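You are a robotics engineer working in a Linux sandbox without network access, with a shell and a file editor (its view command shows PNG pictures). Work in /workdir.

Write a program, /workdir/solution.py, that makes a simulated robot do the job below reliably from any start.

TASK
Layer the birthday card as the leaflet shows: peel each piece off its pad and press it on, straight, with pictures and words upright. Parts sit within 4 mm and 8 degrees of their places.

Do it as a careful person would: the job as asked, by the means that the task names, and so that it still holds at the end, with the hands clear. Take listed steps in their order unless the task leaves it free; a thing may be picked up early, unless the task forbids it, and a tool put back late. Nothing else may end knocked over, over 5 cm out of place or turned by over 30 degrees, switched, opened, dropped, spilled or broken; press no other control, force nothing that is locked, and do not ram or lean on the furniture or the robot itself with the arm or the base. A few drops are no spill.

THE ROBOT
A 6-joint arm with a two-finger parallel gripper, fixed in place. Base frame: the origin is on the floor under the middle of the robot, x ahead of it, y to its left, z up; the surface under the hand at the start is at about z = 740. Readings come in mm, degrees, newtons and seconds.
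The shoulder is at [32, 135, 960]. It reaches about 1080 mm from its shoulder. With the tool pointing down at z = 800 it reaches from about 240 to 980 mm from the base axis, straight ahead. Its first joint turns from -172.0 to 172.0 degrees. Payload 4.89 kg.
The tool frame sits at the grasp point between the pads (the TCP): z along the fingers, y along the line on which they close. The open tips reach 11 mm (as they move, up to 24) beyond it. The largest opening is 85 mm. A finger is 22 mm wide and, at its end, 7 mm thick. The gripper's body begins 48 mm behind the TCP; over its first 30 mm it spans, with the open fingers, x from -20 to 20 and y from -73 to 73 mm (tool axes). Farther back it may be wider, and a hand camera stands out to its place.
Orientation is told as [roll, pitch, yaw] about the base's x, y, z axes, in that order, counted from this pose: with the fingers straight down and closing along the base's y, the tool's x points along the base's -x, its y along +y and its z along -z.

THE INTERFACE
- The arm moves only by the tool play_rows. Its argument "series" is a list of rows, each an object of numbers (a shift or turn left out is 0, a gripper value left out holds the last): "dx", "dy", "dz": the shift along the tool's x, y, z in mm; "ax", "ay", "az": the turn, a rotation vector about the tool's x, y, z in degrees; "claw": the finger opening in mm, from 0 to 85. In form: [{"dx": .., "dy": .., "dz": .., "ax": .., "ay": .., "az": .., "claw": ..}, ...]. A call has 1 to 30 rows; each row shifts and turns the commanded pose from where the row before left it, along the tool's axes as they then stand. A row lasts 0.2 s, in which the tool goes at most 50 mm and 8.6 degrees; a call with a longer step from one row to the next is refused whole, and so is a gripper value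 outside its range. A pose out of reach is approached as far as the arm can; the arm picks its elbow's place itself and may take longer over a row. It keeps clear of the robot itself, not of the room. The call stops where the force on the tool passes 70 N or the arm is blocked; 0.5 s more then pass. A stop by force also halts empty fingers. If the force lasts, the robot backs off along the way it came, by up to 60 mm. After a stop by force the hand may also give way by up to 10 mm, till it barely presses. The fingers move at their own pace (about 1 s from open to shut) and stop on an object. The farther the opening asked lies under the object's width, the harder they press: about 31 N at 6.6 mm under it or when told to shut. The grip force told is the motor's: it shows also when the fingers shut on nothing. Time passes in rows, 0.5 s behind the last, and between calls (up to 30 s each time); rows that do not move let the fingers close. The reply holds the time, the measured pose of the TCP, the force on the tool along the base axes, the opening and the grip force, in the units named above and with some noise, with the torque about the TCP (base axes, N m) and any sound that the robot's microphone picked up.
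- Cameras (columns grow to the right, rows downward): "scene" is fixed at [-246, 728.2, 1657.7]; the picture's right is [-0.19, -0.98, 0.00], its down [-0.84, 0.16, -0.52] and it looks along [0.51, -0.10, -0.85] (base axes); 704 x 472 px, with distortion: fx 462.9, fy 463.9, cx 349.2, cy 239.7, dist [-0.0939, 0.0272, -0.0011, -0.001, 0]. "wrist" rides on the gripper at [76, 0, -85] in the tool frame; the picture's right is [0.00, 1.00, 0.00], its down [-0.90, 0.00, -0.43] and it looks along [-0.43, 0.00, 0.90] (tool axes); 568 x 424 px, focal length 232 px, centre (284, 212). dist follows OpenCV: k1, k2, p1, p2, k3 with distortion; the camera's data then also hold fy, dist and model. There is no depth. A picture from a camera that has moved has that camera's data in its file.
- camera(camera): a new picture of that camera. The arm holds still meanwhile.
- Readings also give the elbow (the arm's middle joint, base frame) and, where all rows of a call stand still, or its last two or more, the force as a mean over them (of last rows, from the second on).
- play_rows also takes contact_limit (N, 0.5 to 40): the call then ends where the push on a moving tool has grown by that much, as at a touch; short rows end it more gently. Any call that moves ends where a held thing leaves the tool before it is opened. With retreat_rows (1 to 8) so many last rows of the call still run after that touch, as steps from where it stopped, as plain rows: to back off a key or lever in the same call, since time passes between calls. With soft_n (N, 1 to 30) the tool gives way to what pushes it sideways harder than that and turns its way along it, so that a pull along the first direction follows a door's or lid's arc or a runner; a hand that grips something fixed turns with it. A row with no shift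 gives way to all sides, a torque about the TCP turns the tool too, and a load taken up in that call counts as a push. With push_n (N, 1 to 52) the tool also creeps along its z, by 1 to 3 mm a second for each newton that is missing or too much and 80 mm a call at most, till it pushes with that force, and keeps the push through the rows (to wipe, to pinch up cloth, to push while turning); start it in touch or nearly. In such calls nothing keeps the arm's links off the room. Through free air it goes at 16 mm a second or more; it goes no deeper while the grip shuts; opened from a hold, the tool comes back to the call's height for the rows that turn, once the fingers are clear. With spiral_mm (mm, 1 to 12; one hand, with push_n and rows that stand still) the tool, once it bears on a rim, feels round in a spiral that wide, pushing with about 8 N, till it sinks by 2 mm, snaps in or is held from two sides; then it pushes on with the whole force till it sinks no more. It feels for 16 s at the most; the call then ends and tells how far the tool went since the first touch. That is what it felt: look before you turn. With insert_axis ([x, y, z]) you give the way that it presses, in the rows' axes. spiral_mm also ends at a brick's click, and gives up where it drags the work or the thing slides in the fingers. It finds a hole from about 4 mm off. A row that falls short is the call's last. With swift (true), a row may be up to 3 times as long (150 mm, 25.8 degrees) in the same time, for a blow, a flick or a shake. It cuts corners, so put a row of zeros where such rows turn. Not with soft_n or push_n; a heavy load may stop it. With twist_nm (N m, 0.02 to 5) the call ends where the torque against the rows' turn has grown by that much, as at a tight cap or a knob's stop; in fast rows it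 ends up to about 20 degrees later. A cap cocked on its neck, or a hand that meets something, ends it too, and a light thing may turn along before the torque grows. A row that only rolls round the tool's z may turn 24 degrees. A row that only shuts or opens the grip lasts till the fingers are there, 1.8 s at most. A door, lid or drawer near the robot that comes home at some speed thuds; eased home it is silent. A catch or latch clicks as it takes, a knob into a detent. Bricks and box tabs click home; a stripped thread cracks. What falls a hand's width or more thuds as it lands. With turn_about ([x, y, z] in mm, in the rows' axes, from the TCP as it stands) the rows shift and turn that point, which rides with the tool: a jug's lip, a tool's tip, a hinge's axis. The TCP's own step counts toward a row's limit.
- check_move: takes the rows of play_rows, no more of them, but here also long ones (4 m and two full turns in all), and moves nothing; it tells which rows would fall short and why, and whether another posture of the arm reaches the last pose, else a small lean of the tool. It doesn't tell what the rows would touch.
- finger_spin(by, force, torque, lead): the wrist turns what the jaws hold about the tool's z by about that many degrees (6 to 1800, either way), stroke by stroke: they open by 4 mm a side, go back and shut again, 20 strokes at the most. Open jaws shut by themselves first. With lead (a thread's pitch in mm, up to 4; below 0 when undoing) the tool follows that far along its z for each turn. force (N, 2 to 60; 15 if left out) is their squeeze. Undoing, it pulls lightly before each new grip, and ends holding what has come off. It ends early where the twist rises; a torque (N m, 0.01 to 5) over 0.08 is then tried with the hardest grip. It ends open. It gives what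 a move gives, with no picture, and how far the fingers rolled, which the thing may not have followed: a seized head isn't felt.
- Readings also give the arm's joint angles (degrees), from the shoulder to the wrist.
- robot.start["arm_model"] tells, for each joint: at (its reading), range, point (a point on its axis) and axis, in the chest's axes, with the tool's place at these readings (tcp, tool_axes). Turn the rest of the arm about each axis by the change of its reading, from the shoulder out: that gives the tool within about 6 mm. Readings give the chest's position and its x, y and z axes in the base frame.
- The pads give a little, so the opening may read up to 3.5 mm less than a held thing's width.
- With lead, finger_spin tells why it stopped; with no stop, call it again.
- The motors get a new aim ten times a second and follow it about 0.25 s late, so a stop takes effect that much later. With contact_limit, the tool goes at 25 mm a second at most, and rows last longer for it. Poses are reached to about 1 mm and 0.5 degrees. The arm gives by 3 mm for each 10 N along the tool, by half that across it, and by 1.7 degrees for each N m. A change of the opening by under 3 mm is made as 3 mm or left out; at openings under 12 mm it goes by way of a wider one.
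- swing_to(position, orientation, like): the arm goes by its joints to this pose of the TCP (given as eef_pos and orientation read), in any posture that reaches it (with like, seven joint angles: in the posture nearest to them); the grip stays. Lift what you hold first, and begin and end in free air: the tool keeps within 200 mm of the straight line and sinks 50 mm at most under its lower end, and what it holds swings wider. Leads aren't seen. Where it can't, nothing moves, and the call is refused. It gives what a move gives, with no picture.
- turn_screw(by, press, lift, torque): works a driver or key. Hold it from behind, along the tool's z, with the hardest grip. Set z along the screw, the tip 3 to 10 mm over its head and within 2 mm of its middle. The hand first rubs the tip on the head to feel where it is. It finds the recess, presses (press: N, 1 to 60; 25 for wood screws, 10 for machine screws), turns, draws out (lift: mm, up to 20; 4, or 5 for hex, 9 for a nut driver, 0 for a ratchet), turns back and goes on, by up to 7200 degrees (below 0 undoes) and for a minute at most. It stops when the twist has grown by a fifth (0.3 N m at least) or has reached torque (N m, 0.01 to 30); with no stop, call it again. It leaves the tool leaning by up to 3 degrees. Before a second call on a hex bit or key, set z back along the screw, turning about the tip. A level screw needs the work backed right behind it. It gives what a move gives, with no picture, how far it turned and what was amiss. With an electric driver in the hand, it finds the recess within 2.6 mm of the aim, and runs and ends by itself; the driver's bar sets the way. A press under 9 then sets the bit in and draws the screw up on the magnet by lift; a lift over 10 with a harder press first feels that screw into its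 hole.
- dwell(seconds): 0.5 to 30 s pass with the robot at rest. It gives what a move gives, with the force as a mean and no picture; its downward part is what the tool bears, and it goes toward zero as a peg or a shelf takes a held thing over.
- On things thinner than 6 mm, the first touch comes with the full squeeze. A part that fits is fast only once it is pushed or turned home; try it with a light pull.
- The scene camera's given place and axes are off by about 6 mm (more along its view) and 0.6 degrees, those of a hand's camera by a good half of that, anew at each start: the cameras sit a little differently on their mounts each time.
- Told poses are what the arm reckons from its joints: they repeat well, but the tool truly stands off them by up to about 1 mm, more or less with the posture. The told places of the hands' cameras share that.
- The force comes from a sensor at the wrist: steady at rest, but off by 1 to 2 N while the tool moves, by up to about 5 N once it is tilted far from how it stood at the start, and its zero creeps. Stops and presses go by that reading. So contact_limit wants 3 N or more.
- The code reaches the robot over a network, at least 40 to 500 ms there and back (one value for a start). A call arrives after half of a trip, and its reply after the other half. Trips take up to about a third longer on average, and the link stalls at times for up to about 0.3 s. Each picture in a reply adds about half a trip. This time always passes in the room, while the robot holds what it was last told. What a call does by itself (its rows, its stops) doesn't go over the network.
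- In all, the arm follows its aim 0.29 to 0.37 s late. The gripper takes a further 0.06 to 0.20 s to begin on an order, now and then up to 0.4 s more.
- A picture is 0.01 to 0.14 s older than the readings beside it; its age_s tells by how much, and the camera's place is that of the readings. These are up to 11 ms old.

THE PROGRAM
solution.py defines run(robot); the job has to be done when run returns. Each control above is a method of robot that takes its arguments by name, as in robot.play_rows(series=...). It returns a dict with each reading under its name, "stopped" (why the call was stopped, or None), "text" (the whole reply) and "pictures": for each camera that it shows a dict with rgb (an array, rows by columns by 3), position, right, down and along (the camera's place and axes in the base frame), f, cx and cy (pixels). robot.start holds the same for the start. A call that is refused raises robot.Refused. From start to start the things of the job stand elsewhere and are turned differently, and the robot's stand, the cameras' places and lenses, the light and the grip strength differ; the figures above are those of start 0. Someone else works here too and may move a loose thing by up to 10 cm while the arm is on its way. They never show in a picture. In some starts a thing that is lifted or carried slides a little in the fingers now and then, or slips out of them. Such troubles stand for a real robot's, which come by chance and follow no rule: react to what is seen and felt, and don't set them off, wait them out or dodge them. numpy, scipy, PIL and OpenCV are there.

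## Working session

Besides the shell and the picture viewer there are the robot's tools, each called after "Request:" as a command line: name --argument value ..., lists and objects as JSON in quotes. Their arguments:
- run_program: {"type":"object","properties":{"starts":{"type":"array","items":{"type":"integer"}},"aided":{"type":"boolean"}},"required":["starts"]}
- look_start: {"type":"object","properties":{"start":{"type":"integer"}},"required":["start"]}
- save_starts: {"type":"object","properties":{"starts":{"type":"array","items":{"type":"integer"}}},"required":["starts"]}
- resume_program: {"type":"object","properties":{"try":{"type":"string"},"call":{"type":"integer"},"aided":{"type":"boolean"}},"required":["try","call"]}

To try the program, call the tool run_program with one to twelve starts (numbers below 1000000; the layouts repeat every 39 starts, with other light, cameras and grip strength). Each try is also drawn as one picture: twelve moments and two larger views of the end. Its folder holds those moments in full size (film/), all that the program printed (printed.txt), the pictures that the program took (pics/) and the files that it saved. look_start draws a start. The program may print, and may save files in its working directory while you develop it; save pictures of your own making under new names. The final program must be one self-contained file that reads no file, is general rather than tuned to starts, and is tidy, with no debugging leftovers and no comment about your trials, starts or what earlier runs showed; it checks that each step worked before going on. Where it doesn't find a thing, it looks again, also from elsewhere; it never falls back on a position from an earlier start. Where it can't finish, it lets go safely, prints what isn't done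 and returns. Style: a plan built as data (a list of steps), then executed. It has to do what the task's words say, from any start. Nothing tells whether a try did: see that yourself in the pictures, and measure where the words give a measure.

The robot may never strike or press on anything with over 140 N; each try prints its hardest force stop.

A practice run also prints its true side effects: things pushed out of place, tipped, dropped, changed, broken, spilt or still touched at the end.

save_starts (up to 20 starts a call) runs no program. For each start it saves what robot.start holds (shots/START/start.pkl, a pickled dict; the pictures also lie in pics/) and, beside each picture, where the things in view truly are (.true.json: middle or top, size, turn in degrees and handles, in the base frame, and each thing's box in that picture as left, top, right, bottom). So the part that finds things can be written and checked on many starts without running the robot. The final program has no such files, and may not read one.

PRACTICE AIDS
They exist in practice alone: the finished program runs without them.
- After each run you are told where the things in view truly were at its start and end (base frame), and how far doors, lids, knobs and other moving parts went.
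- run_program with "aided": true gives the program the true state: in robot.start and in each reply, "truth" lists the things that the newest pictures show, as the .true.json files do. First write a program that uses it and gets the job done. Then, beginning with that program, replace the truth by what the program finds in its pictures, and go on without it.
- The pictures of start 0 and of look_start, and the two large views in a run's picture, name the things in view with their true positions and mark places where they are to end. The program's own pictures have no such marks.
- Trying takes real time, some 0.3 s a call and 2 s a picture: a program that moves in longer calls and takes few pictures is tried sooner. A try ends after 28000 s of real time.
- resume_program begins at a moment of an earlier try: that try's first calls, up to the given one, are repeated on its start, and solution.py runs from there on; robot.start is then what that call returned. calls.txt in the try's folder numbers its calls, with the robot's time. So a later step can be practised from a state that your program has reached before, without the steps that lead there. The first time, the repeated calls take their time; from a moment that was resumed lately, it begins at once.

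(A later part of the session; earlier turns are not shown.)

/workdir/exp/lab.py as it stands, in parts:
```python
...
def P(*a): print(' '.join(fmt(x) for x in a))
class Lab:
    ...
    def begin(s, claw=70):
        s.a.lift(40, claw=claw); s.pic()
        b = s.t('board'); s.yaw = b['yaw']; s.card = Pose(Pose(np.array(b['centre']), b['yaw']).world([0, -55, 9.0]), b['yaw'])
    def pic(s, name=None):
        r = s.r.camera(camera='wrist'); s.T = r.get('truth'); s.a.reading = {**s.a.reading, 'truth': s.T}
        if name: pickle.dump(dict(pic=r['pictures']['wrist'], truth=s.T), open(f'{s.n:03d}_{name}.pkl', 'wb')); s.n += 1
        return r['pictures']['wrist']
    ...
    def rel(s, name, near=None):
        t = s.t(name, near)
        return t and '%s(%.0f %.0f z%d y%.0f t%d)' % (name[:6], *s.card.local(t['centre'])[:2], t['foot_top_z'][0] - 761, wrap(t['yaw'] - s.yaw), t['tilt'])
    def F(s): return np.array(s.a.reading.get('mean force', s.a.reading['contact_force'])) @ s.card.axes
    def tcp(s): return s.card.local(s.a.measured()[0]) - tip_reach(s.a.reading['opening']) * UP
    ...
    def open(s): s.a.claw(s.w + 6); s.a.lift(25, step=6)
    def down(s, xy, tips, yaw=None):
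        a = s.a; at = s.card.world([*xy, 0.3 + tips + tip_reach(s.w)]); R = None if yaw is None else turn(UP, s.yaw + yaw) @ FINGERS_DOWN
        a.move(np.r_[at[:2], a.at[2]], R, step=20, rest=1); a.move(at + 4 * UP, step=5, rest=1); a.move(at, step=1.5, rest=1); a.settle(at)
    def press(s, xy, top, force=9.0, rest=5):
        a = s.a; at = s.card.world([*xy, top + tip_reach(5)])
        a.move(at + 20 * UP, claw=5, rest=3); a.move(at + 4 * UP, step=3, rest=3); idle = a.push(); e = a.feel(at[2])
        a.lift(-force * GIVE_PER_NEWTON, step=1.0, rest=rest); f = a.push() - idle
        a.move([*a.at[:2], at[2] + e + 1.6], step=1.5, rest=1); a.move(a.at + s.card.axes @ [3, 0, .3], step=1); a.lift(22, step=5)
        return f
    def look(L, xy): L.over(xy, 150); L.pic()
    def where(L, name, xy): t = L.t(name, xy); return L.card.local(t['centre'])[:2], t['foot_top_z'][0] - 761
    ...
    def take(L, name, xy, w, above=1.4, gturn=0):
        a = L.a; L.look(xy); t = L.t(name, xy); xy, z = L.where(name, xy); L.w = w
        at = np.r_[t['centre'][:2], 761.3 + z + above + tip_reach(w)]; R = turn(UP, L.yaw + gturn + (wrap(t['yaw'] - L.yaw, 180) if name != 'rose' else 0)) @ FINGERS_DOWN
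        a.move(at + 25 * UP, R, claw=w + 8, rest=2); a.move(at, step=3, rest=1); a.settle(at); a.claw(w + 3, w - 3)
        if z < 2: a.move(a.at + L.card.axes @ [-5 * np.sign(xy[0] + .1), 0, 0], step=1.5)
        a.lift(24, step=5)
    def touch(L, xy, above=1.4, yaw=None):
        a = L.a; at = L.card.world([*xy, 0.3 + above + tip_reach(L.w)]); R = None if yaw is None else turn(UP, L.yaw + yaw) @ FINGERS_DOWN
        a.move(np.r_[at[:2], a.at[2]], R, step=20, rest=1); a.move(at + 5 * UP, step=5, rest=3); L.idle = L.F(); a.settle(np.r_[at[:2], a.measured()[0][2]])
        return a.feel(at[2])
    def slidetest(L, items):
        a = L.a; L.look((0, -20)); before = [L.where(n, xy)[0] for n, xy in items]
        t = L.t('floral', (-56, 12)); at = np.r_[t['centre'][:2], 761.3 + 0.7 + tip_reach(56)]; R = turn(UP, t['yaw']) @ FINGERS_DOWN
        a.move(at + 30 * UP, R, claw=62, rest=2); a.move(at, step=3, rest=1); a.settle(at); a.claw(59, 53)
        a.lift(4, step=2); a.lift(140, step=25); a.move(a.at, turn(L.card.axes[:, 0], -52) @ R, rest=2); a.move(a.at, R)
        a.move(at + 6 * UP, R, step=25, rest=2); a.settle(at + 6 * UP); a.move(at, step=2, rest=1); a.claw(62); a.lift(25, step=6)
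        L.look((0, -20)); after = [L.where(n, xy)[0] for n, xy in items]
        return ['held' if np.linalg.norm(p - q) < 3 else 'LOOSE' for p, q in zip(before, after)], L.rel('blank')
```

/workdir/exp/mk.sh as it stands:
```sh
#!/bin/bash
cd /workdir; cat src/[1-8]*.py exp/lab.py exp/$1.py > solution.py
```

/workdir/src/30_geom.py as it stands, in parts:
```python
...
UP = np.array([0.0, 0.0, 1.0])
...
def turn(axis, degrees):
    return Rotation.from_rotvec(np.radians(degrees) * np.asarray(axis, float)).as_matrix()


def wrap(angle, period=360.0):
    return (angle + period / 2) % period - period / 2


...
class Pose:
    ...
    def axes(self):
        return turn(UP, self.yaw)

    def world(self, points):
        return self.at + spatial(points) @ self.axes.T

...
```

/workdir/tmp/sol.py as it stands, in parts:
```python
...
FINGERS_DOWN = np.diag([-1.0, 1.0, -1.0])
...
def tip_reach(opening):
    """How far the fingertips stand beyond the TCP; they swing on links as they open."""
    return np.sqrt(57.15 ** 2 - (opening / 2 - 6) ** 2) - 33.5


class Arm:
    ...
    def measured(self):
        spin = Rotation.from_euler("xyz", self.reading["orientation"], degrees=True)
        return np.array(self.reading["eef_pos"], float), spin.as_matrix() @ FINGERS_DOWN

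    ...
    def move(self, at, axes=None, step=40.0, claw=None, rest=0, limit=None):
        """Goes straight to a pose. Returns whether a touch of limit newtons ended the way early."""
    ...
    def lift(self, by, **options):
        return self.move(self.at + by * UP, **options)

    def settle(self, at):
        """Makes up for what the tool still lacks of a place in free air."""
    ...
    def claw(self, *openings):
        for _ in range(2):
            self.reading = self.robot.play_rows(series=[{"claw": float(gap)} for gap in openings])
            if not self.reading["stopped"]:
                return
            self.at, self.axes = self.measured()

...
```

Request:
resume_program --try "024_start14" --call 286 --aided true

```text
start 14: the program ran to its end; ended at 1511 s after 588 calls; force stops 0; side effects: none; picture: runs/030_start14/film.png
truly, at the start (base frame, mm): floral mat middle [145.0, 788.0, 766.0], turned -45.0 degrees; dandelion tile middle [216.0, 859.0, 766.0], turned -45.0 degrees; floral mat middle [87.0, 846.0, 766.0], turned -45.0 degrees; dandelion tile middle [158.0, 917.0, 766.0], turned -45.0 degrees; floral mat middle [29.0, 904.0, 766.0], turned -45.0 degrees; dandelion tile middle [100.0, 975.0, 766.0], turned -45.0 degrees; mug topper middle [519.0, 555.0, 766.0], turned -45.0 degrees; purple butterfly topper middle [463.0, 612.0, 766.0], turned -45.0 degrees; yellow butterfly topper middle [576.0, 499.0, 766.0], turned -45.0 degrees; champagne foil strip middle [329.0, 831.0, 766.0], turned -45.0 degrees; sentiment strip middle [435.0, 725.0, 766.0], turned -45.0 degrees; paper rose middle [392.0, 541.0, 769.0], turned -45.0 degrees; paper rose middle [435.0, 499.0, 769.0], turned -45.0 degrees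; resin bow middle [491.0, 442.0, 768.0], turned -45.0 degrees; penciled card blank middle [279.0, 675.0, 760.0], turned -45.0 degrees; card making board middle [318.0, 714.0, 752.0], turned -45.0 degrees
truly, at the end (base frame, mm): floral mat middle [354.0, 649.0, 767.0], turned -44.0 degrees; dandelion tile middle [355.0, 648.0, 771.0], turned -44.0 degrees; floral mat middle [336.0, 706.0, 770.0], turned -45.0 degrees; dandelion tile middle [338.0, 708.0, 774.0], turned -45.0 degrees; floral mat middle [297.0, 775.0, 761.0], turned -45.0 degrees; dandelion tile middle [305.0, 784.0, 765.0], turned -45.0 degrees; mug topper middle [339.0, 709.0, 778.0], turned -46.0 degrees; purple butterfly topper middle [303.0, 783.0, 769.0], turned -45.0 degrees; yellow butterfly topper middle [350.0, 644.0, 775.0], turned -45.0 degrees; champagne foil strip middle [329.0, 831.0, 766.0], turned -45.0 degrees; sentiment strip middle [435.0, 725.0, 766.0], turned -45.0 degrees; paper rose middle [191.0, 703.0, 763.0], turned 170.0 degrees; paper rose middle [305.0, 602.0, 769.0], turned -35.0 degrees; resin bow middle [256.0, 654.0, 774.0], turned -55.0 degrees; penciled card blank middle [306.0, 679.0, 768.0], turned -44.0 degrees; card making board middle [318.0, 714.0, 752.0], turned -45.0 degrees
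-2.6 9.7] 2.2 rose(73 -40 z0 y0 t0)
held h_relax -0.73 [0.29 1.0 0.69] [-0.45 0.78 7.9] 0.37 [0.34 0.55 2.1] bow(170 -40 z-6 y-1 t180)
blank(-1 15 z-2 y0 t1)
LOOSE h_load -0.33 [0.30 -0.30 0.21] [1.2 -2.5 8.8] 1.4 rose(-73 -40 z0 y0 t1)
LOOSE h_relax 0.07 [0.68 0.00 -0.18] [1.2 -2.5 8.9] 1.8 [0.62 -0.56 2.4] rose(74 -41 z0 y0 t1)
held h_load -0.63 [0.25 0.61 1.1] [0.54 -1.7 9.0] 0.47 bow(165 -39 z-6 y-1 t180)
blank(-0 10 z-2 y0 t1)
LOOSE h_half 0.37 [-0.67 -0.50 -0.26] [0.49 -2.5 8.3] 2.1 [-0.02 -1.4 4.2] rose(-74 -41 z0 y1 t1)
LOOSE h_half -0.43 [-0.18 -0.84 0.80] [0.37 -2.6 9.1] 1.1 [0.11 -1.7 5.1] rose(73 -40 z0 y1 t1)
LOOSE h_half 0.07 [-0.08 -0.21 1.1] [0.91 -2.5 9.6] 1.7 [0.40 -1.3 5.4] bow(0 -41 z0 y-1 t179)
blank(1 1 z-2 y1 t1)
held h_relax -0.03 [-0.07 0.14 -0.18] [1.2 -2.3 8.3] 1.7 [0.40 -0.53 2.4] rose(-73 -40 z0 y2 t0)
held h_load 0.07 [-0.77 -0.23 0.02] [-0.05 -2.5 8.8] 1.8 rose(73 -40 z0 y2 t0)
held h_relax 0.07 [0.17 -0.72 0.91] [1.0 -2.7 9.0] 1.7 [0.29 -0.87 2.9] bow(0 -41 z0 y0 t180)
blank(0 -0 z-2 y1 t0)
held h_load -0.53 [-0.14 -0.37 -0.20] [2.5 -4.2 8.5] 1.2 rose(-73 -40 z0 y2 t0)
LOOSE h_relax 0.27 [0.55 -0.07 -0.14] [1.1 -2.3 9.0] 2.0 [0.69 -0.38 2.5] rose(73 -42 z0 y2 t0)
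LOOSE h_load -0.13 [0.11 -0.13 0.63] [1.1 -2.4 9.3] 1.5 bow(0 -41 z0 y0 t180)
blank(-0 3 z-2 y1 t6)
LOOSE h_half 2.0 [-0.12 -0.16 0.32] [0.94 -1.9 8.4] 3.7 [0.47 -0.89 4.4] rose(-73 -40 z1 y-11 t6)
held h_half 1.7 [0.16 -0.49 0.59] [0.62 -2.8 9.0] 3.1 [0.35 -1.7 4.6] rose(74 -41 z1 y5 t6)
held h_half 1.8 [0.80 0.42 0.94] [1.8 -1.9 9.1] 3.2 [1.3 -0.91 4.7] bow(1 -42 z1 y-1 t174)
blank(6 3 z-2 y2 t6)
LOOSE h_relax 2.2 [0.72 -0.41 0.54] [1.4 -2.8 9.1] 3.9 [0.48 -0.99 3.2] rose(-70 -40 z4 y-11 t4)
LOOSE h_load 2.0 [0.04 0.31 0.31] [0.70 -1.6 9.0] 3.5 rose(73 -40 z1 y8 t4)
LOOSE h_relax 2.3 [-0.27 0.27 0.05] [0.03 -1.8 8.6] 3.8 [-0.23 -0.32 2.3] bow(1 -40 z3 y-1 t176)
blank(12 10 z-2 y0 t6)
LOOSE h_load 0.07 [0.42 -0.04 0.77] [0.99 -1.7 8.0] 1.5 rose(-72 -47 z2 y-13 t5)
held h_relax 1.1 [-0.33 0.43 0.89] [0.16 -1.3 9.2] 2.6 [-0.14 -0.18 3.1] rose(71 -41 z0 y10 t5)
LOOSE h_load 1.3 [0.31 -0.18 0.16] [0.43 -2.1 8.8] 2.8 bow(0 -40 z0 y-2 t174)
blank(8 13 z-2 y2 t6)
held h_half 0.97 [0.05 -0.02 0.11] [0.95 -1.2 7.9] 2.5 [0.67 -0.43 4.2] rose(-79 -43 z-7 y-140 t149)
LOOSE h_half 2.1 [0.49 -0.21 0.67] [0.78 -1.5 8.2] 3.3 [0.42 -0.47 4.8] rose(73 -40 z3 y12 t4)
LOOSE h_half 1.9 [-0.15 -0.35 0.82] [0.51 -2.7 9.3] 3.6 [0.17 -1.4 5.1] bow(1 -40 z7 y-8 t176)
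blank(16 22 z-1 y1 t4)
```

```bash
cd /workdir && cat runs/030_start14/printed.txt
```

```text
LOOSE h_relax 0.37 [-0.49 0.56 0.20] [0.46 -2.3 8.3] 2.0 [-0.38 -0.49 2.2] rose(-73 -40 z0 y0 t0)
LOOSE h_load 0.47 [0.27 0.42 0.41] [0.68 -2.6 9.7] 2.2 rose(73 -40 z0 y0 t0)
held h_relax -0.73 [0.29 1.0 0.69] [-0.45 0.78 7.9] 0.37 [0.34 0.55 2.1] bow(170 -40 z-6 y-1 t180)
blank(-1 15 z-2 y0 t1)
LOOSE h_load -0.33 [0.30 -0.30 0.21] [1.2 -2.5 8.8] 1.4 rose(-73 -40 z0 y0 t1)
LOOSE h_relax 0.07 [0.68 0.00 -0.18] [1.2 -2.5 8.9] 1.8 [0.62 -0.56 2.4] rose(74 -41 z0 y0 t1)
held h_load -0.63 [0.25 0.61 1.1] [0.54 -1.7 9.0] 0.47 bow(165 -39 z-6 y-1 t180)
blank(-0 10 z-2 y0 t1)
LOOSE h_half 0.37 [-0.67 -0.50 -0.26] [0.49 -2.5 8.3] 2.1 [-0.02 -1.4 4.2] rose(-74 -41 z0 y1 t1)
LOOSE h_half -0.43 [-0.18 -0.84 0.80] [0.37 -2.6 9.1] 1.1 [0.11 -1.7 5.1] rose(73 -40 z0 y1 t1)
LOOSE h_half 0.07 [-0.08 -0.21 1.1] [0.91 -2.5 9.6] 1.7 [0.40 -1.3 5.4] bow(0 -41 z0 y-1 t179)
blank(1 1 z-2 y1 t1)
held h_relax -0.03 [-0.07 0.14 -0.18] [1.2 -2.3 8.3] 1.7 [0.40 -0.53 2.4] rose(-73 -40 z0 y2 t0)
held h_load 0.07 [-0.77 -0.23 0.02] [-0.05 -2.5 8.8] 1.8 rose(73 -40 z0 y2 t0)
held h_relax 0.07 [0.17 -0.72 0.91] [1.0 -2.7 9.0] 1.7 [0.29 -0.87 2.9] bow(0 -41 z0 y0 t180)
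blank(0 -0 z-2 y1 t0)
held h_load -0.53 [-0.14 -0.37 -0.20] [2.5 -4.2 8.5] 1.2 rose(-73 -40 z0 y2 t0)
LOOSE h_relax 0.27 [0.55 -0.07 -0.14] [1.1 -2.3 9.0] 2.0 [0.69 -0.38 2.5] rose(73 -42 z0 y2 t0)
LOOSE h_load -0.13 [0.11 -0.13 0.63] [1.1 -2.4 9.3] 1.5 bow(0 -41 z0 y0 t180)
blank(-0 3 z-2 y1 t6)
LOOSE h_half 2.0 [-0.12 -0.16 0.32] [0.94 -1.9 8.4] 3.7 [0.47 -0.89 4.4] rose(-73 -40 z1 y-11 t6)
held h_half 1.7 [0.16 -0.49 0.59] [0.62 -2.8 9.0] 3.1 [0.35 -1.7 4.6] rose(74 -41 z1 y5 t6)
held h_half 1.8 [0.80 0.42 0.94] [1.8 -1.9 9.1] 3.2 [1.3 -0.91 4.7] bow(1 -42 z1 y-1 t174)
blank(6 3 z-2 y2 t6)
LOOSE h_relax 2.2 [0.72 -0.41 0.54] [1.4 -2.8 9.1] 3.9 [0.48 -0.99 3.2] rose(-70 -40 z4 y-11 t4)
LOOSE h_load 2.0 [0.04 0.31 0.31] [0.70 -1.6 9.0] 3.5 rose(73 -40 z1 y8 t4)
LOOSE h_relax 2.3 [-0.27 0.27 0.05] [0.03 -1.8 8.6] 3.8 [-0.23 -0.32 2.3] bow(1 -40 z3 y-1 t176)
blank(12 10 z-2 y0 t6)
LOOSE h_load 0.07 [0.42 -0.04 0.77] [0.99 -1.7 8.0] 1.5 rose(-72 -47 z2 y-13 t5)
held h_relax 1.1 [-0.33 0.43 0.89] [0.16 -1.3 9.2] 2.6 [-0.14 -0.18 3.1] rose(71 -41 z0 y10 t5)
LOOSE h_load 1.3 [0.31 -0.18 0.16] [0.43 -2.1 8.8] 2.8 bow(0 -40 z0 y-2 t174)
blank(8 13 z-2 y2 t6)
held h_half 0.97 [0.05 -0.02 0.11] [0.95 -1.2 7.9] 2.5 [0.67 -0.43 4.2] rose(-79 -43 z-7 y-140 t149)
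LOOSE h_half 2.1 [0.49 -0.21 0.67] [0.78 -1.5 8.2] 3.3 [0.42 -0.47 4.8] rose(73 -40 z3 y12 t4)
LOOSE h_half 1.9 [-0.15 -0.35 0.82] [0.51 -2.7 9.3] 3.6 [0.17 -1.4 5.1] bow(1 -40 z7 y-8 t176)
blank(16 22 z-1 y1 t4)
```

```bash
cd /workdir && python3 - <<'EOF'
s=open('exp/lab.py').read()
i=s.index('    def slidetest')
s=s[:i]+'''    def exact(L, at, R):
        a = L.a
        for _ in range(4):
            m, Rm = a.measured(); lack = at - m
            if np.linalg.norm(lack) < .45: break
            aim = a.at + lack; a.move(aim, R @ Rm.T @ a.axes if np.linalg.norm(lack) > 3 else None, rest=1); a.at = aim
        a.at, a.axes = at.copy(), R
    def slidetest(L, items):
        a = L.a; rel = lambda: [L.where(n, xy)[0] - L.where('blank', (0, 0))[0] for n, xy in items]
        L.look((0, -20)); before = rel(); c0 = L.where('blank', (0, 0))[0]
        t = L.t('floral', (0, 12)); at = np.r_[t['centre'][:2], 761.3 + 0.7 + tip_reach(56)]; R = turn(UP, t['yaw']) @ FINGERS_DOWN
        a.move(at + 30 * UP, R, claw=62, rest=2); a.move(at, step=3, rest=1); a.settle(at); a.claw(59, 53)
        a.lift(4, step=2); a.move(at + L.card.axes @ [0, -170, 150], step=25)
        ok = L.t('blank')['centre'][2] > 800
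        a.move(a.at, turn(L.card.axes[:, 0], -55) @ R, rest=2); a.move(a.at, R)
        at = at - L.card.axes @ [*c0, 0] * .7
        a.move(at + 6 * UP, R, step=25, rest=2); L.exact(at + 6 * UP, R); a.move(at, step=2, rest=1); a.claw(62); a.lift(25, step=6)
        L.look((0, -20)); after = rel()
        if not ok: L.press((0, 12), 12); return L.slidetest(items)
        return ['held' if np.linalg.norm(p - q) < 3 else 'LOOSE%d' % np.linalg.norm(p - q) for p, q in zip(before, after)], L.rel('blank')
    def bear(L, force):
        a = L.a
        for _ in range(4):
            lack = force - (L.F() - L.idle)[2]
            if lack < .8: break
            a.lift(-lack * .42, step=1, rest=4)
'''
open('exp/lab.py','w').write(s)
EOF
cat > exp/e6.py <<'EOF'
def run(robot):
    L = Lab(robot); a = L.a; L.begin()
    def fix(mode, force, xy, top):
        e = L.touch(xy); out = [mode, force, e]
        if mode != 'top':
            if force: L.bear(force)
            out += [L.F() - L.idle, L.tcp()[2]]
            if mode == 'relax': a.move([*a.at[:2], a.measured()[0][2] - .5], step=1.0, rest=2); out += [L.F() - L.idle]
            L.open()
        else:
            L.open(); out += [L.press(xy, top, force, 3)]
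        return out
    items = [('rose', (-73, -41)), ('rose', (73, -41))]; src = [(175, -15), (235, -15)]
    for mode in [('load', 0), ('load', 4), ('relax', 4), ('relax', 9), ('load', 9), ('relax', 6), ('load', 6), ('load', 0), ('load', 4), ('relax', 14)]:
        outs = []
        for (n, xy), s in zip(items, src):
            L.take(n, s, 19.5, gturn=0); outs.append(fix(*mode, xy, 9) + [L.rel(n, xy)])
        res, c = L.slidetest(items); src = [xy for _, xy in items]
        for r, o in zip(res, outs): P(r, *o, c)
        if L.t('blank')['tilt'] > 0: return
        for (n, xy), r in zip(items, res):
            if r != 'held': L.take(n, xy, 19.5, gturn=90); L.down(xy, 2.0); L.open()
EOF
exp/mk.sh e6
```

```text
(no output)
```

Request:
resume_program --try "024_start14" --call 286 --aided true

```text
start 14: the program ran to its end; ended at 504 s after 45 calls; force stops 0; side effects: none; picture: runs/031_start14/film.png
truly, at the start (base frame, mm): floral mat middle [145.0, 788.0, 766.0], turned -45.0 degrees; dandelion tile middle [216.0, 859.0, 766.0], turned -45.0 degrees; floral mat middle [87.0, 846.0, 766.0], turned -45.0 degrees; dandelion tile middle [158.0, 917.0, 766.0], turned -45.0 degrees; floral mat middle [29.0, 904.0, 766.0], turned -45.0 degrees; dandelion tile middle [100.0, 975.0, 766.0], turned -45.0 degrees; mug topper middle [519.0, 555.0, 766.0], turned -45.0 degrees; purple butterfly topper middle [463.0, 612.0, 766.0], turned -45.0 degrees; yellow butterfly topper middle [576.0, 499.0, 766.0], turned -45.0 degrees; champagne foil strip middle [329.0, 831.0, 766.0], turned -45.0 degrees; sentiment strip middle [435.0, 725.0, 766.0], turned -45.0 degrees; paper rose middle [392.0, 541.0, 769.0], turned -45.0 degrees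; paper rose middle [435.0, 499.0, 769.0], turned -45.0 degrees; resin bow middle [491.0, 442.0, 768.0], turned -45.0 degrees; penciled card blank middle [279.0, 675.0, 760.0], turned -45.0 degrees; card making board middle [318.0, 714.0, 752.0], turned -45.0 degrees
truly, at the end (base frame, mm): floral mat middle [325.0, 644.0, 764.0], turned -45.0 degrees; dandelion tile middle [327.0, 643.0, 768.0], turned -45.0 degrees; floral mat middle [287.0, 682.0, 764.0], turned -45.0 degrees; dandelion tile middle [287.0, 682.0, 768.0], turned -45.0 degrees; floral mat middle [248.0, 722.0, 764.0], turned -45.0 degrees; dandelion tile middle [248.0, 723.0, 768.0], turned -46.0 degrees; mug topper middle [287.0, 683.0, 772.0], turned -46.0 degrees; purple butterfly topper middle [243.0, 719.0, 772.0], turned -46.0 degrees; yellow butterfly topper middle [321.0, 639.0, 772.0], turned -46.0 degrees; champagne foil strip middle [329.0, 831.0, 766.0], turned -45.0 degrees; sentiment strip middle [435.0, 725.0, 766.0], turned -45.0 degrees; paper rose middle [210.0, 707.0, 767.0], turned -45.0 degrees; paper rose middle [301.0, 592.0, 767.0], turned -45.0 degrees; resin bow middle [491.0, 442.0, 768.0], turned -45.0 degrees; penciled card blank middle [278.0, 674.0, 761.0], turned -45.0 degrees; card making board middle [318.0, 714.0, 752.0], turned -45.0 degrees
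LOOSE16 load 0 -0.23 [0.18 0.26 -0.01] 1.5 rose(-72 -41 z0 y0 t0) blank(0 -2 z-2 y0 t1)
held load 0 -0.63 [-0.28 0.21 -0.18] 1.1 rose(74 -41 z0 y0 t0) blank(0 -2 z-2 y0 t1)
```

```bash
cd /workdir && head -8 runs/031_start14/printed.txt
```

```text
LOOSE16 load 0 -0.23 [0.18 0.26 -0.01] 1.5 rose(-72 -41 z0 y0 t0) blank(0 -2 z-2 y0 t1)
held load 0 -0.63 [-0.28 0.21 -0.18] 1.1 rose(74 -41 z0 y0 t0) blank(0 -2 z-2 y0 t1)
```

```bash
cd /workdir && python3 - <<'EOF'
s=open('exp/lab.py').read()
s=s.replace('''L.exact(at + 6 * UP, R); a.move(at, step=2, rest=1); a.claw(62)''','''L.exact(at + 6 * UP, R)
        for _ in range(6):
            a.move(at, step=2, rest=2); t = L.t('blank'); c = L.where('blank', (0, 0))[0]
            if t['tilt'] == 0 and t['foot_top_z'][1] <= 761: break
            a.lift(4, step=2); at = at - L.card.axes @ [*c, 0] * .8; a.move(at + 4 * UP, rest=1); L.exact(at + 4 * UP, R)
        a.claw(62)''')
open('exp/lab.py','w').write(s)
EOF
exp/mk.sh e6
```

```text
(no output)
```

Request:
resume_program --try "024_start14" --call 286 --aided true

```text
start 14: the program ran to its end; ended at 802 s after 239 calls; force stops 0; side effects: none; picture: runs/032_start14/film.png
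truly, at the start (base frame, mm): floral mat middle [145.0, 788.0, 766.0], turned -45.0 degrees; dandelion tile middle [216.0, 859.0, 766.0], turned -45.0 degrees; floral mat middle [87.0, 846.0, 766.0], turned -45.0 degrees; dandelion tile middle [158.0, 917.0, 766.0], turned -45.0 degrees; floral mat middle [29.0, 904.0, 766.0], turned -45.0 degrees; dandelion tile middle [100.0, 975.0, 766.0], turned -45.0 degrees; mug topper middle [519.0, 555.0, 766.0], turned -45.0 degrees; purple butterfly topper middle [463.0, 612.0, 766.0], turned -45.0 degrees; yellow butterfly topper middle [576.0, 499.0, 766.0], turned -45.0 degrees; champagne foil strip middle [329.0, 831.0, 766.0], turned -45.0 degrees; sentiment strip middle [435.0, 725.0, 766.0], turned -45.0 degrees; paper rose middle [392.0, 541.0, 769.0], turned -45.0 degrees; paper rose middle [435.0, 499.0, 769.0], turned -45.0 degrees; resin bow middle [491.0, 442.0, 768.0], turned -45.0 degrees; penciled card blank middle [279.0, 675.0, 760.0], turned -45.0 degrees; card making board middle [318.0, 714.0, 752.0], turned -45.0 degrees
truly, at the end (base frame, mm): floral mat middle [265.0, 583.0, 761.0], turned -45.0 degrees; dandelion tile middle [267.0, 582.0, 765.0], turned -45.0 degrees; floral mat middle [290.0, 687.0, 766.0], turned -46.0 degrees; dandelion tile middle [289.0, 687.0, 770.0], turned -45.0 degrees; floral mat middle [250.0, 725.0, 766.0], turned -46.0 degrees; dandelion tile middle [250.0, 726.0, 770.0], turned -46.0 degrees; mug topper middle [290.0, 688.0, 774.0], turned -46.0 degrees; purple butterfly topper middle [245.0, 722.0, 775.0], turned -46.0 degrees; yellow butterfly topper middle [261.0, 579.0, 769.0], turned -45.0 degrees; champagne foil strip middle [329.0, 831.0, 766.0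], turned -45.0 degrees; sentiment strip middle [435.0, 725.0, 766.0], turned -45.0 degrees; paper rose middle [199.0, 700.0, 773.0], turned -46.0 degrees; paper rose middle [302.0, 594.0, 773.0], turned -45.0 degrees; resin bow middle [492.0, 442.0, 768.0], turned -45.0 degrees; penciled card blank middle [280.0, 675.0, 764.0], turned -46.0 degrees; card making board middle [318.0, 714.0, 752.0], turned -45.0 degrees
LOOSE17 load 0 -0.23 [0.18 0.26 -0.01] 1.5 rose(-72 -41 z0 y0 t0) blank(1 1 z-2 y0 t0)
held load 0 -0.63 [-0.28 0.21 -0.18] 1.1 rose(74 -41 z0 y0 t0) blank(1 1 z-2 y0 t0)
held load 4 -0.33 [0.89 -1.4 4.4] 1.4 rose(-72 -41 z0 y0 t0) blank(0 -0 z-2 y0 t0)
LOOSE16 load 4 0.37 [0.22 -1.7 4.8] 2.1 rose(73 -42 z0 y0 t0) blank(0 -0 z-2 y0 t0)
held relax 4 -0.63 [0.27 -0.58 4.5] 1.1 [0.04 0.04 2.7] rose(-73 -40 z0 y0 t0) blank(1 1 z-2 y-1 t4)
held relax 4 -0.23 [0.30 -0.35 5.4] 1.5 [0.16 0.21 3.4] rose(73 -40 z0 y0 t0) blank(1 1 z-2 y-1 t4)
```

```bash
cd /workdir && cat > exp/e7.py <<'EOF'
def run(robot):
    L = Lab(robot); a = L.a; L.begin()
    L.look((60, -15)); L.take('rose', (175, -15), 19.5); a.move(L.card.world([0, 0, 60])); L.pic()
    def follows():
        z = a.measured()[0][2]; xy = a.at[:2].copy()
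        a.move([*xy, z + 3.5], step=1.5, rest=2); b = L.t('blank')['foot_top_z'][1] > 762
        a.move([*xy, z + 0.6], step=1.5, rest=1); return b
    def free(way):
        fs = []
        for i in range(10):
            aim = a.at + L.card.axes @ [.6 * way, 0, 0]; a.move(aim, rest=2); a.at = aim; fs.append(abs((L.F() - L.idle)[0]))
        a.lift(8, step=3); return fs
    way = 1
    for force in (0, 2.5, 4, 6, 9, 14) * 2:
        e = L.touch((0, 0))
        if force: L.bear(force)
        out = [force, e, L.F() - L.idle, L.rel('rose'), 'A', follows()]
        a.claw(25.5); a.claw(22.5, 16.5); out += ['B', follows()]
        way = -way; P(*out, free(way), L.rel('blank'))
        if L.t('blank')['foot_top_z'][1] > 761: return
EOF
exp/mk.sh e7
```

```text
(no output)
```

Request:
resume_program --try "024_start14" --call 23 --aided true

```text
start 14: the program ran to its end; ended at 469 s after 295 calls; force stops 0; side effects: none; picture: runs/033_start14/film.png
truly, at the start (base frame, mm): floral mat middle [145.0, 788.0, 766.0], turned -45.0 degrees; dandelion tile middle [216.0, 859.0, 766.0], turned -45.0 degrees; floral mat middle [87.0, 846.0, 766.0], turned -45.0 degrees; dandelion tile middle [158.0, 917.0, 766.0], turned -45.0 degrees; floral mat middle [29.0, 904.0, 766.0], turned -45.0 degrees; dandelion tile middle [100.0, 975.0, 766.0], turned -45.0 degrees; mug topper middle [519.0, 555.0, 766.0], turned -45.0 degrees; purple butterfly topper middle [463.0, 612.0, 766.0], turned -45.0 degrees; yellow butterfly topper middle [576.0, 499.0, 766.0], turned -45.0 degrees; champagne foil strip middle [329.0, 831.0, 766.0], turned -45.0 degrees; sentiment strip middle [435.0, 725.0, 766.0], turned -45.0 degrees; paper rose middle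 [392.0, 541.0, 769.0], turned -45.0 degrees; paper rose middle [435.0, 499.0, 769.0], turned -45.0 degrees; resin bow middle [491.0, 442.0, 768.0], turned -45.0 degrees; penciled card blank middle [279.0, 675.0, 760.0], turned -45.0 degrees; card making board middle [318.0, 714.0, 752.0], turned -45.0 degrees
truly, at the end (base frame, mm): floral mat middle [145.0, 788.0, 766.0], turned -45.0 degrees; dandelion tile middle [216.0, 859.0, 766.0], turned -45.0 degrees; floral mat middle [87.0, 846.0, 766.0], turned -45.0 degrees; dandelion tile middle [158.0, 917.0, 766.0], turned -45.0 degrees; floral mat middle [29.0, 904.0, 766.0], turned -45.0 degrees; dandelion tile middle [100.0, 975.0, 766.0], turned -45.0 degrees; purple butterfly topper middle [463.0, 612.0, 766.0], turned -45.0 degrees; champagne foil strip middle [329.0, 831.0, 766.0], turned -45.0 degrees; sentiment strip middle [435.0, 725.0, 766.0], turned -45.0 degrees; paper rose middle [279.0, 676.0, 765.0], turned -46.0 degrees; resin bow middle [491.0, 442.0, 768.0], turned -45.0 degrees; penciled card blank middle [279.0, 675.0, 760.0], turned -45.0 degrees; card making board middle [318.0, 714.0, 752.0], turned -45.0 degrees; birthday card leaflet middle [499.0, 927.0, 873.0], turned -44.0 degrees
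0 -0.33 [0.31 -0.30 0.69] rose(0 -0 z0 y0 t0) A False B False [0.25 0.76 0.71 0.23 0.28 0.15 0.17 0.24 0.04 0.02] blank(0 -0 z-2 y0 t0)
2.5 0.77 [0.06 -0.37 2.5] rose(0 -0 z0 y0 t0) A True B True [0.17 0.47 0.49 0.02 0.01 0.25 0.21 0.01 0.12 0.16] blank(1 1 z-2 y0 t0)
4 0.47 [0.33 -0.86 5.1] rose(-1 -1 z0 y0 t0) A False B True [0.33 0.36 0.45 0.45 0.25 0.74 0.72 0.19 0.22 0.07] blank(0 -0 z-2 y0 t0)
6 0.57 [0.60 -1.5 6.9] rose(-1 1 z0 y0 t0) A False B False [0.01 0.20 0.23 0.04 0.15 0.25 0.37 0.35 0.22 0.09] blank(0 -0 z-2 y0 t0)
9 1.1 [0.83 -2.2 8.6] rose(-1 -0 z0 y0 t0) A False B False [0.66 0.52 0.57 0.56 0.72 0.74 0.10 0.08 0.04 0.02] blank(0 -0 z-2 y0 t0)
14 1.1 [1.4 -3.6 13.0] rose(0 -0 z0 y0 t0) A False B False [0.27 0.00 0.01 0.30 0.35 0.12 0.07 0.07 0.16 0.21] blank(0 -0 z-2 y0 t0)
0 0.47 [-0.62 0.16 0.87] rose(0 -0 z0 y-1 t0) A True B False [0.18 0.23 0.22 0.28 0.26 0.07 0.04 0.03 0.08 0.13] blank(0 -0 z-2 y0 t0)
2.5 1.4 [-0.15 -0.13 2.8] rose(-1 1 z0 y-1 t0) A False B False [0.13 0.10 0.04 0.20 0.19 0.09 0.17 0.13 0.05 0.04] blank(0 -0 z-2 y0 t0)
4 2.6 [0.21 -1.2 3.9] rose(-1 -0 z0 y-1 t0) A False B False [0.37 0.35 0.33 0.01 0.01 0.05 0.04 0.09 0.05 0.03] blank(0 -0 z-2 y0 t0)
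6 4.7 [0.04 -1.1 6.1] rose(-1 1 z0 y-1 t0) A False B False [0.56 0.16 0.06 0.28 0.36 0.33 0.23 0.21 0.06 0.04] blank(0 -0 z-2 y0 t0)
9 4.1 [-1.2 -0.18 8.4] rose(-1 1 z0 y-1 t0) A False B False [0.23 0.11 0.29 0.30 0.47 0.66 0.25 0.14 0.23 0.10] blank(0 -0 z-2 y0 t0)
14 4.3 [2.6 -2.1 14.6] rose(-1 1 z0 y-1 t0) A False B False [0.02 0.01 0.06 0.33 0.42 0.76 0.60 0.62 0.55 0.62] blank(0 -0 z-2 y0 t0)
```

```bash
cd /workdir
cat >> exp/lab.py <<'EOF'
    def retake(L, xy, tips=1.4):
        """rose, wherever it lies on the card; leaves it gripped along y"""
        a = L.a; L.look(xy); p, z = L.where('rose', xy)
        if L.t('rose', xy)['tilt'] > 20: return False
        if z < 2 and p[1] > -38:
            at = L.card.world([p[0], p[1] - 5, .3 + 1.4 + tip_reach(19.5)]); R = turn(UP, L.yaw + 90) @ FINGERS_DOWN; L.w = 19.5
            a.move(at + 25 * UP, R, claw=28, rest=2); a.move(at, step=3, rest=1); a.claw(22.5, 16.5)
            a.move(at + L.card.axes @ [0, -20, .8], step=4); L.open()
        L.take('rose', xy, 19.5, tips); return True
    def toppress(L, xy, force, claw=5, top=9, off=(0, 0), exit='up', rest=4, lean=0, up=1.5):
        a = L.a; p = L.where('rose', xy)[0]; R = turn(UP, L.yaw) @ turn([0, 1, 0], lean) @ FINGERS_DOWN
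        at = L.card.world([*(p + off), top + .3]) - R[:, 2] * tip_reach(claw)
        a.move(at + 12 * UP, R, claw=claw, rest=4); a.move(at + 2.5 * UP, step=3, rest=3); L.idle = L.F(); a.settle(np.r_[at[:2], a.measured()[0][2]])
        for i in range(20):
            f = (L.F() - L.idle)[2]
            if f > force - .6: break
            aim = a.at - UP * (min(1.0, force * .3) if f < 1 else (force - f) * .42); a.move(aim, step=1, rest=rest); a.at = aim
        out = [L.F() - L.idle, L.tcp()[2]]; z = a.measured()[0][2]
        a.move([*a.at[:2], z + 1.8], step=up, rest=1)
        if exit == 'side': a.move(a.at + L.card.axes @ [3, 0, .3], step=1)
        a.lift(10, step=3, rest=1)
        if L.where('rose', xy)[1] > 1:
            out.append('CLING')
        return out
EOF
cat > exp/e6.py <<'EOF'
def run(robot):
    L = Lab(robot); a = L.a; L.begin()
    def fix(mode, force, xy):
        e = L.touch(xy); out = [mode, force, e]
        if mode != 'top':
            if force: L.bear(force)
            out += [L.F() - L.idle]
            if mode == 'relax': a.move([*a.at[:2], a.measured()[0][2] - .5], step=1.0, rest=2); out += [L.F() - L.idle]
            L.open()
        else:
            L.open(); out += L.toppress(xy, force)
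            if 'CLING' in out: a.lift(-10, step=3); a.claw(30); a.lift(-7, step=2); a.claw(16); a.claw(30); a.lift(25)
        return out
    items = [('rose', (-66, -45)), ('rose', (66, -45))]; src = [(175, -15), (235, -15)]
    for mode in [('top', 3), ('relax', 4), ('top', 6), ('load', 6), ('relax', 9)] * 4:
        outs = []
        for (n, xy), s in zip(items, src):
            if not L.retake(s): return
            outs.append(fix(*mode, xy))
        res, c = L.slidetest(items); src = [xy for _, xy in items]
        for r, o in zip(res, outs): P(r, *o)
        if L.t('blank')['tilt'] > 0: return
EOF
exp/mk.sh e6
```

```text
(no output)
```

Request:
resume_program --try "024_start14" --call 104 --aided true

```text
start 14: the program crashed; ended at 213 s after 23 calls; force stops 0; side effects: none; picture: runs/034_start14/film.png
truly, at the start (base frame, mm): floral mat middle [145.0, 788.0, 766.0], turned -45.0 degrees; dandelion tile middle [216.0, 859.0, 766.0], turned -45.0 degrees; floral mat middle [87.0, 846.0, 766.0], turned -45.0 degrees; dandelion tile middle [158.0, 917.0, 766.0], turned -45.0 degrees; floral mat middle [29.0, 904.0, 766.0], turned -45.0 degrees; dandelion tile middle [100.0, 975.0, 766.0], turned -45.0 degrees; mug topper middle [519.0, 555.0, 766.0], turned -45.0 degrees; purple butterfly topper middle [463.0, 612.0, 766.0], turned -45.0 degrees; yellow butterfly topper middle [576.0, 499.0, 766.0], turned -45.0 degrees; champagne foil strip middle [329.0, 831.0, 766.0], turned -45.0 degrees; sentiment strip middle [435.0, 725.0, 766.0], turned -45.0 degrees; paper rose middle [392.0, 541.0, 769.0], turned -45.0 degrees; paper rose middle [435.0, 499.0, 769.0], turned -45.0 degrees; resin bow middle [491.0, 442.0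, 768.0], turned -45.0 degrees; penciled card blank middle [279.0, 675.0, 760.0], turned -45.0 degrees; card making board middle [318.0, 714.0, 752.0], turned -45.0 degrees
truly, at the end (base frame, mm): floral mat middle [327.0, 646.0, 763.0], turned -45.0 degrees; dandelion tile middle [216.0, 859.0, 766.0], turned -45.0 degrees; floral mat middle [289.0, 684.0, 763.0], turned -45.0 degrees; dandelion tile middle [158.0, 917.0, 766.0], turned -45.0 degrees; floral mat middle [249.0, 724.0, 763.0], turned -45.0 degrees; dandelion tile middle [100.0, 975.0, 766.0], turned -45.0 degrees; mug topper middle [519.0, 555.0, 766.0], turned -45.0 degrees; purple butterfly topper middle [463.0, 612.0, 766.0], turned -45.0 degrees; champagne foil strip middle [329.0, 831.0, 766.0], turned -45.0 degrees; sentiment strip middle [435.0, 725.0, 766.0], turned -45.0 degrees; paper rose middle [201.0, 690.0, 765.0], turned -45.0 degrees; penciled card blank middle [280.0, 676.0, 760.0], turned -45.0 degrees; card making board middle [318.0, 714.0, 752.0], turned -45.0 degrees; birthday card leaflet middle [499.0, 927.0, 873.0], turned -44.0 degrees
Traceback (most recent call last):
  File "solution.py", line 1202, in run
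    outs.append(fix(*mode, xy))
                ~~~^^^^^^^^^^^
  File "solution.py", line 1195, in fix
    if 'CLING' in out: a.lift(-10, step=3); a.claw(30); a.lift(-7, step=2); a.claw(16); a.claw(30); a.lift(25)
       ^^^^^^^^^^^^^^
ValueError: The truth value of an array with more than one element is ambiguous. Use a.any() or a.all()
```

```bash
cd /workdir; sort -s -k2,3 runs/034_start14/printed.txt
```

```text
                ~~~^^^^^^^^^^^
       ^^^^^^^^^^^^^^
  File "<frozen runpy>", line 203, in _run_module_as_main
  File "<frozen runpy>", line 88, in _run_code
  File "solution.py", line 1202, in run
  File "solution.py", line 1195, in fix
    if 'CLING' in out: a.lift(-10, step=3); a.claw(30); a.lift(-7, step=2); a.claw(16); a.claw(30); a.lift(25)
Traceback (most recent call last):
ValueError: The truth value of an array with more than one element is ambiguous. Use a.any() or a.all()
    outs.append(fix(*mode, xy))
```

```bash
cd /workdir && sed -i "s/if 'CLING' in out:/if out[-1] == 'CLING':/" exp/e6.py && exp/mk.sh e6
```

```text
(no output)
```

Request:
resume_program --try "024_start14" --call 104 --aided true

```text
start 14: the program ran to its end; ended at 465 s after 184 calls; force stops 0; side effects: none; picture: runs/035_start14/film.png
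truly, at the start (base frame, mm): floral mat middle [145.0, 788.0, 766.0], turned -45.0 degrees; dandelion tile middle [216.0, 859.0, 766.0], turned -45.0 degrees; floral mat middle [87.0, 846.0, 766.0], turned -45.0 degrees; dandelion tile middle [158.0, 917.0, 766.0], turned -45.0 degrees; floral mat middle [29.0, 904.0, 766.0], turned -45.0 degrees; dandelion tile middle [100.0, 975.0, 766.0], turned -45.0 degrees; mug topper middle [519.0, 555.0, 766.0], turned -45.0 degrees; purple butterfly topper middle [463.0, 612.0, 766.0], turned -45.0 degrees; yellow butterfly topper middle [576.0, 499.0, 766.0], turned -45.0 degrees; champagne foil strip middle [329.0, 831.0, 766.0], turned -45.0 degrees; sentiment strip middle [435.0, 725.0, 766.0], turned -45.0 degrees; paper rose middle [392.0, 541.0, 769.0], turned -45.0 degrees; paper rose middle [435.0, 499.0, 769.0], turned -45.0 degrees; resin bow middle [491.0, 442.0, 768.0], turned -45.0 degrees; penciled card blank middle [279.0, 675.0, 760.0], turned -45.0 degrees; card making board middle [318.0, 714.0, 752.0], turned -45.0 degrees
truly, at the end (base frame, mm): floral mat middle [327.0, 645.0, 764.0], turned -44.0 degrees; dandelion tile middle [216.0, 859.0, 766.0], turned -45.0 degrees; floral mat middle [288.0, 683.0, 764.0], turned -44.0 degrees; dandelion tile middle [158.0, 917.0, 766.0], turned -45.0 degrees; floral mat middle [248.0, 722.0, 764.0], turned -44.0 degrees; dandelion tile middle [100.0, 975.0, 766.0], turned -45.0 degrees; mug topper middle [519.0, 555.0, 766.0], turned -45.0 degrees; purple butterfly topper middle [463.0, 612.0, 766.0], turned -45.0 degrees; yellow butterfly topper middle [576.0, 499.0, 766.0], turned -45.0 degrees; champagne foil strip middle [329.0, 831.0, 766.0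], turned -45.0 degrees; sentiment strip middle [435.0, 725.0, 766.0], turned -45.0 degrees; paper rose middle [200.0, 689.0, 767.0], turned -44.0 degrees; paper rose middle [308.0, 611.0, 767.0], turned -44.0 degrees; resin bow middle [491.0, 442.0, 768.0], turned -45.0 degrees; penciled card blank middle [279.0, 674.0, 761.0], turned -44.0 degrees; card making board middle [318.0, 714.0, 752.0], turned -45.0 degrees
held top 3 -0.13 [-0.17 -0.57 2.5] 9.5
held top 3 -1.0 [0.00 -1.3 2.9] 9.4
held relax 4 -0.13 [0.62 -0.11 3.9] [0.30 0.50 2.1]
LOOSE20 relax 4 -0.43 [-0.11 -1.1 4.5] [-0.33 -0.53 2.5]
```

```bash
cd /workdir; sort -s -k2,3 runs/035_start14/printed.txt
```

```text
held relax 4 -0.13 [0.62 -0.11 3.9] [0.30 0.50 2.1]
LOOSE20 relax 4 -0.43 [-0.11 -1.1 4.5] [-0.33 -0.53 2.5]
held top 3 -0.13 [-0.17 -0.57 2.5] 9.5
held top 3 -1.0 [0.00 -1.3 2.9] 9.4
```

```bash
cd /workdir && python3 - <<'EOF'
s=open('exp/lab.py').read()
i=s.index("        at = at - L.card.axes @ [*c0, 0] * .7"); j=s.index("        L.look((0, -20)); after")
s=s[:i]+'''        a.move(at + 6 * UP, R, step=25, rest=2)
        for k in range(14):
            t = L.t('blank'); c = L.where('blank', (0, 0))[0]
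            if t['foot_top_z'][1] <= 761: break
            jig = np.random.uniform(-.5, .5, 3) * (k > 1)
            aim = np.r_[(a.at - L.card.axes @ [*(c * .8 + jig[:2]), 0])[:2], at[2] + (4 if k == 0 else -.4)]
            a.move(aim, turn(UP, jig[2] - .7 * wrap(t['yaw'] - L.yaw)) @ a.axes, step=2, rest=1); a.at = aim
        a.claw(62); a.lift(25, step=6)
'''+s[j:]
open('exp/lab.py','w').write(s)
EOF
sed -i "s/for mode in \[('top', 3), ('relax', 4), ('top', 6), ('load', 6), ('relax', 9)\] \* 4/for mode in [('top', 3), ('top', 6), ('top', 4.5), ('load', 6)] * 5/" exp/e6.py; exp/mk.sh e6
```

```text
(no output)
```

Request:
resume_program --try "024_start14" --call 104 --aided true

```text
start 14: the program crashed; ended at 1944 s after 1056 calls; force stops 0; side effects: none; picture: runs/036_start14/film.png
truly, at the start (base frame, mm): floral mat middle [145.0, 788.0, 766.0], turned -45.0 degrees; dandelion tile middle [216.0, 859.0, 766.0], turned -45.0 degrees; floral mat middle [87.0, 846.0, 766.0], turned -45.0 degrees; dandelion tile middle [158.0, 917.0, 766.0], turned -45.0 degrees; floral mat middle [29.0, 904.0, 766.0], turned -45.0 degrees; dandelion tile middle [100.0, 975.0, 766.0], turned -45.0 degrees; mug topper middle [519.0, 555.0, 766.0], turned -45.0 degrees; purple butterfly topper middle [463.0, 612.0, 766.0], turned -45.0 degrees; yellow butterfly topper middle [576.0, 499.0, 766.0], turned -45.0 degrees; champagne foil strip middle [329.0, 831.0, 766.0], turned -45.0 degrees; sentiment strip middle [435.0, 725.0, 766.0], turned -45.0 degrees; paper rose middle [392.0, 541.0, 769.0], turned -45.0 degrees; paper rose middle [435.0, 499.0, 769.0], turned -45.0 degrees; resin bow middle [491.0, 442.0, 768.0], turned -45.0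 degrees; penciled card blank middle [279.0, 675.0, 760.0], turned -45.0 degrees; card making board middle [318.0, 714.0, 752.0], turned -45.0 degrees
truly, at the end (base frame, mm): floral mat middle [249.0, 566.0, 761.0], turned -45.0 degrees; dandelion tile middle [216.0, 859.0, 766.0], turned -45.0 degrees; floral mat middle [212.0, 603.0, 761.0], turned -44.0 degrees; dandelion tile middle [158.0, 917.0, 766.0], turned -45.0 degrees; floral mat middle [171.0, 645.0, 761.0], turned -45.0 degrees; dandelion tile middle [100.0, 975.0, 766.0], turned -45.0 degrees; mug topper middle [519.0, 555.0, 766.0], turned -45.0 degrees; purple butterfly topper middle [463.0, 612.0, 766.0], turned -45.0 degrees; yellow butterfly topper middle [576.0, 499.0, 766.0], turned -45.0 degrees; champagne foil strip middle [329.0, 831.0, 766.0], turned -45.0 degrees; sentiment strip middle [435.0, 725.0, 766.0], turned -45.0 degrees; paper rose middle [123.0, 613.0, 751.0], turned -46.0 degrees; paper rose middle [216.0, 519.0, 751.0], turned -43.0 degrees; resin bow middle [491.0, 442.0, 768.0], turned -45.0 degrees; card making board middle [318.0, 714.0, 752.0], turned -45.0 degrees; birthday card leaflet middle [499.0, 927.0, 873.0], turned -44.0 degrees
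held top 3 -0.03 [0.98 -0.88 2.9] 9.4
held top 3 0.37 [0.11 -0.70 2.8] 9.4
held top 6 -0.43 [0.18 -1.7 6.4] 9.3
held top 6 -0.03 [0.07 -1.7 7.2] 9.3
held top 4.5 0.47 [-0.11 -0.67 4.0] 9.5
held top 4.5 -0.13 [-0.18 0.27 4.5] 9.2 CLING
LOOSE18 load 6 -0.03 [1.2 -1.5 6.8]
LOOSE19 load 6 -0.23 [0.35 -1.4 6.7]
held top 3 -0.43 [-0.47 0.22 3.7] 9.5
held top 3 -0.13 [0.08 -0.05 2.6] 9.3
held top 6 0.07 [1.1 -0.95 7.1] 9.6
held top 6 -0.63 [0.28 -2.2 7.6] 9.1
LOOSE6 top 4.5 0.07 [0.28 -1.2 4.4] 9.6 CLING
held top 4.5 0.07 [-0.06 -0.95 4.6] 9.5
LOOSE19 load 6 0.27 [1.1 -1.7 6.7]
held load 6 -0.33 [0.31 -2.0 7.0]
held top 3 -0.23 [0.28 -0.67 4.3] 9.4
held top 3 -0.03 [0.16 -0.83 4.7] 9.4 CLING
held top 6 0.37 [0.66 -1.2 7.3] 9.2
held top 6 -0.23 [0.24 -1.6 7.3] 9.1
held top 4.5 -0.23 [0.35 -0.57 4.6] 9.5
held top 4.5 0.27 [-0.64 -0.59 4.4] 9.6
LOOSE19 load 6 0.37 [0.78 -1.6 6.5]
held load 6 -0.03 [0.02 -1.4 7.2]
Traceback (most recent call last):
  File "solution.py", line 1204, in run
    res, c = L.slidetest(items); src = [xy for _, xy in items]
             ~~~~~~~~~~~^^^^^^^
  File "solution.py", line 1146, in slidetest
    t = L.t('blank'); c = L.where('blank', (0, 0))[0]
                          ~~~~~~~^^^^^^^^^^^^^^^^^
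  File "solution.py", line 1089, in where
    def where(L, name, xy): t = L.t(name, xy); return L.card.local(t['centre'])[:2], t['foot_top_z'][0] - 761
                                                                   ~^^^^^^^^^^
TypeError: 'NoneType' object is not subscriptable
```

```bash
cd /workdir; sort -s -k2,3 runs/036_start14/printed.txt
```

```text
             ~~~~~~~~~~~^^^^^^^
                          ~~~~~~~^^^^^^^^^^^^^^^^^
                                                                   ~^^^^^^^^^^
  File "<frozen runpy>", line 203, in _run_module_as_main
  File "<frozen runpy>", line 88, in _run_code
  File "solution.py", line 1204, in run
  File "solution.py", line 1146, in slidetest
  File "solution.py", line 1089, in where
TypeError: 'NoneType' object is not subscriptable
Traceback (most recent call last):
LOOSE18 load 6 -0.03 [1.2 -1.5 6.8]
LOOSE19 load 6 -0.23 [0.35 -1.4 6.7]
LOOSE19 load 6 0.27 [1.1 -1.7 6.7]
held load 6 -0.33 [0.31 -2.0 7.0]
LOOSE19 load 6 0.37 [0.78 -1.6 6.5]
held load 6 -0.03 [0.02 -1.4 7.2]
held top 3 -0.03 [0.98 -0.88 2.9] 9.4
held top 3 0.37 [0.11 -0.70 2.8] 9.4
held top 3 -0.43 [-0.47 0.22 3.7] 9.5
held top 3 -0.13 [0.08 -0.05 2.6] 9.3
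held top 3 -0.23 [0.28 -0.67 4.3] 9.4
held top 3 -0.03 [0.16 -0.83 4.7] 9.4 CLING
held top 4.5 0.47 [-0.11 -0.67 4.0] 9.5
held top 4.5 -0.13 [-0.18 0.27 4.5] 9.2 CLING
LOOSE6 top 4.5 0.07 [0.28 -1.2 4.4] 9.6 CLING
held top 4.5 0.07 [-0.06 -0.95 4.6] 9.5
held top 4.5 -0.23 [0.35 -0.57 4.6] 9.5
held top 4.5 0.27 [-0.64 -0.59 4.4] 9.6
held top 6 -0.43 [0.18 -1.7 6.4] 9.3
held top 6 -0.03 [0.07 -1.7 7.2] 9.3
held top 6 0.07 [1.1 -0.95 7.1] 9.6
held top 6 -0.63 [0.28 -2.2 7.6] 9.1
held top 6 0.37 [0.66 -1.2 7.3] 9.2
held top 6 -0.23 [0.24 -1.6 7.3] 9.1
    def where(L, name, xy): t = L.t(name, xy); return L.card.local(t['centre'])[:2], t['foot_top_z'][0] - 761
```

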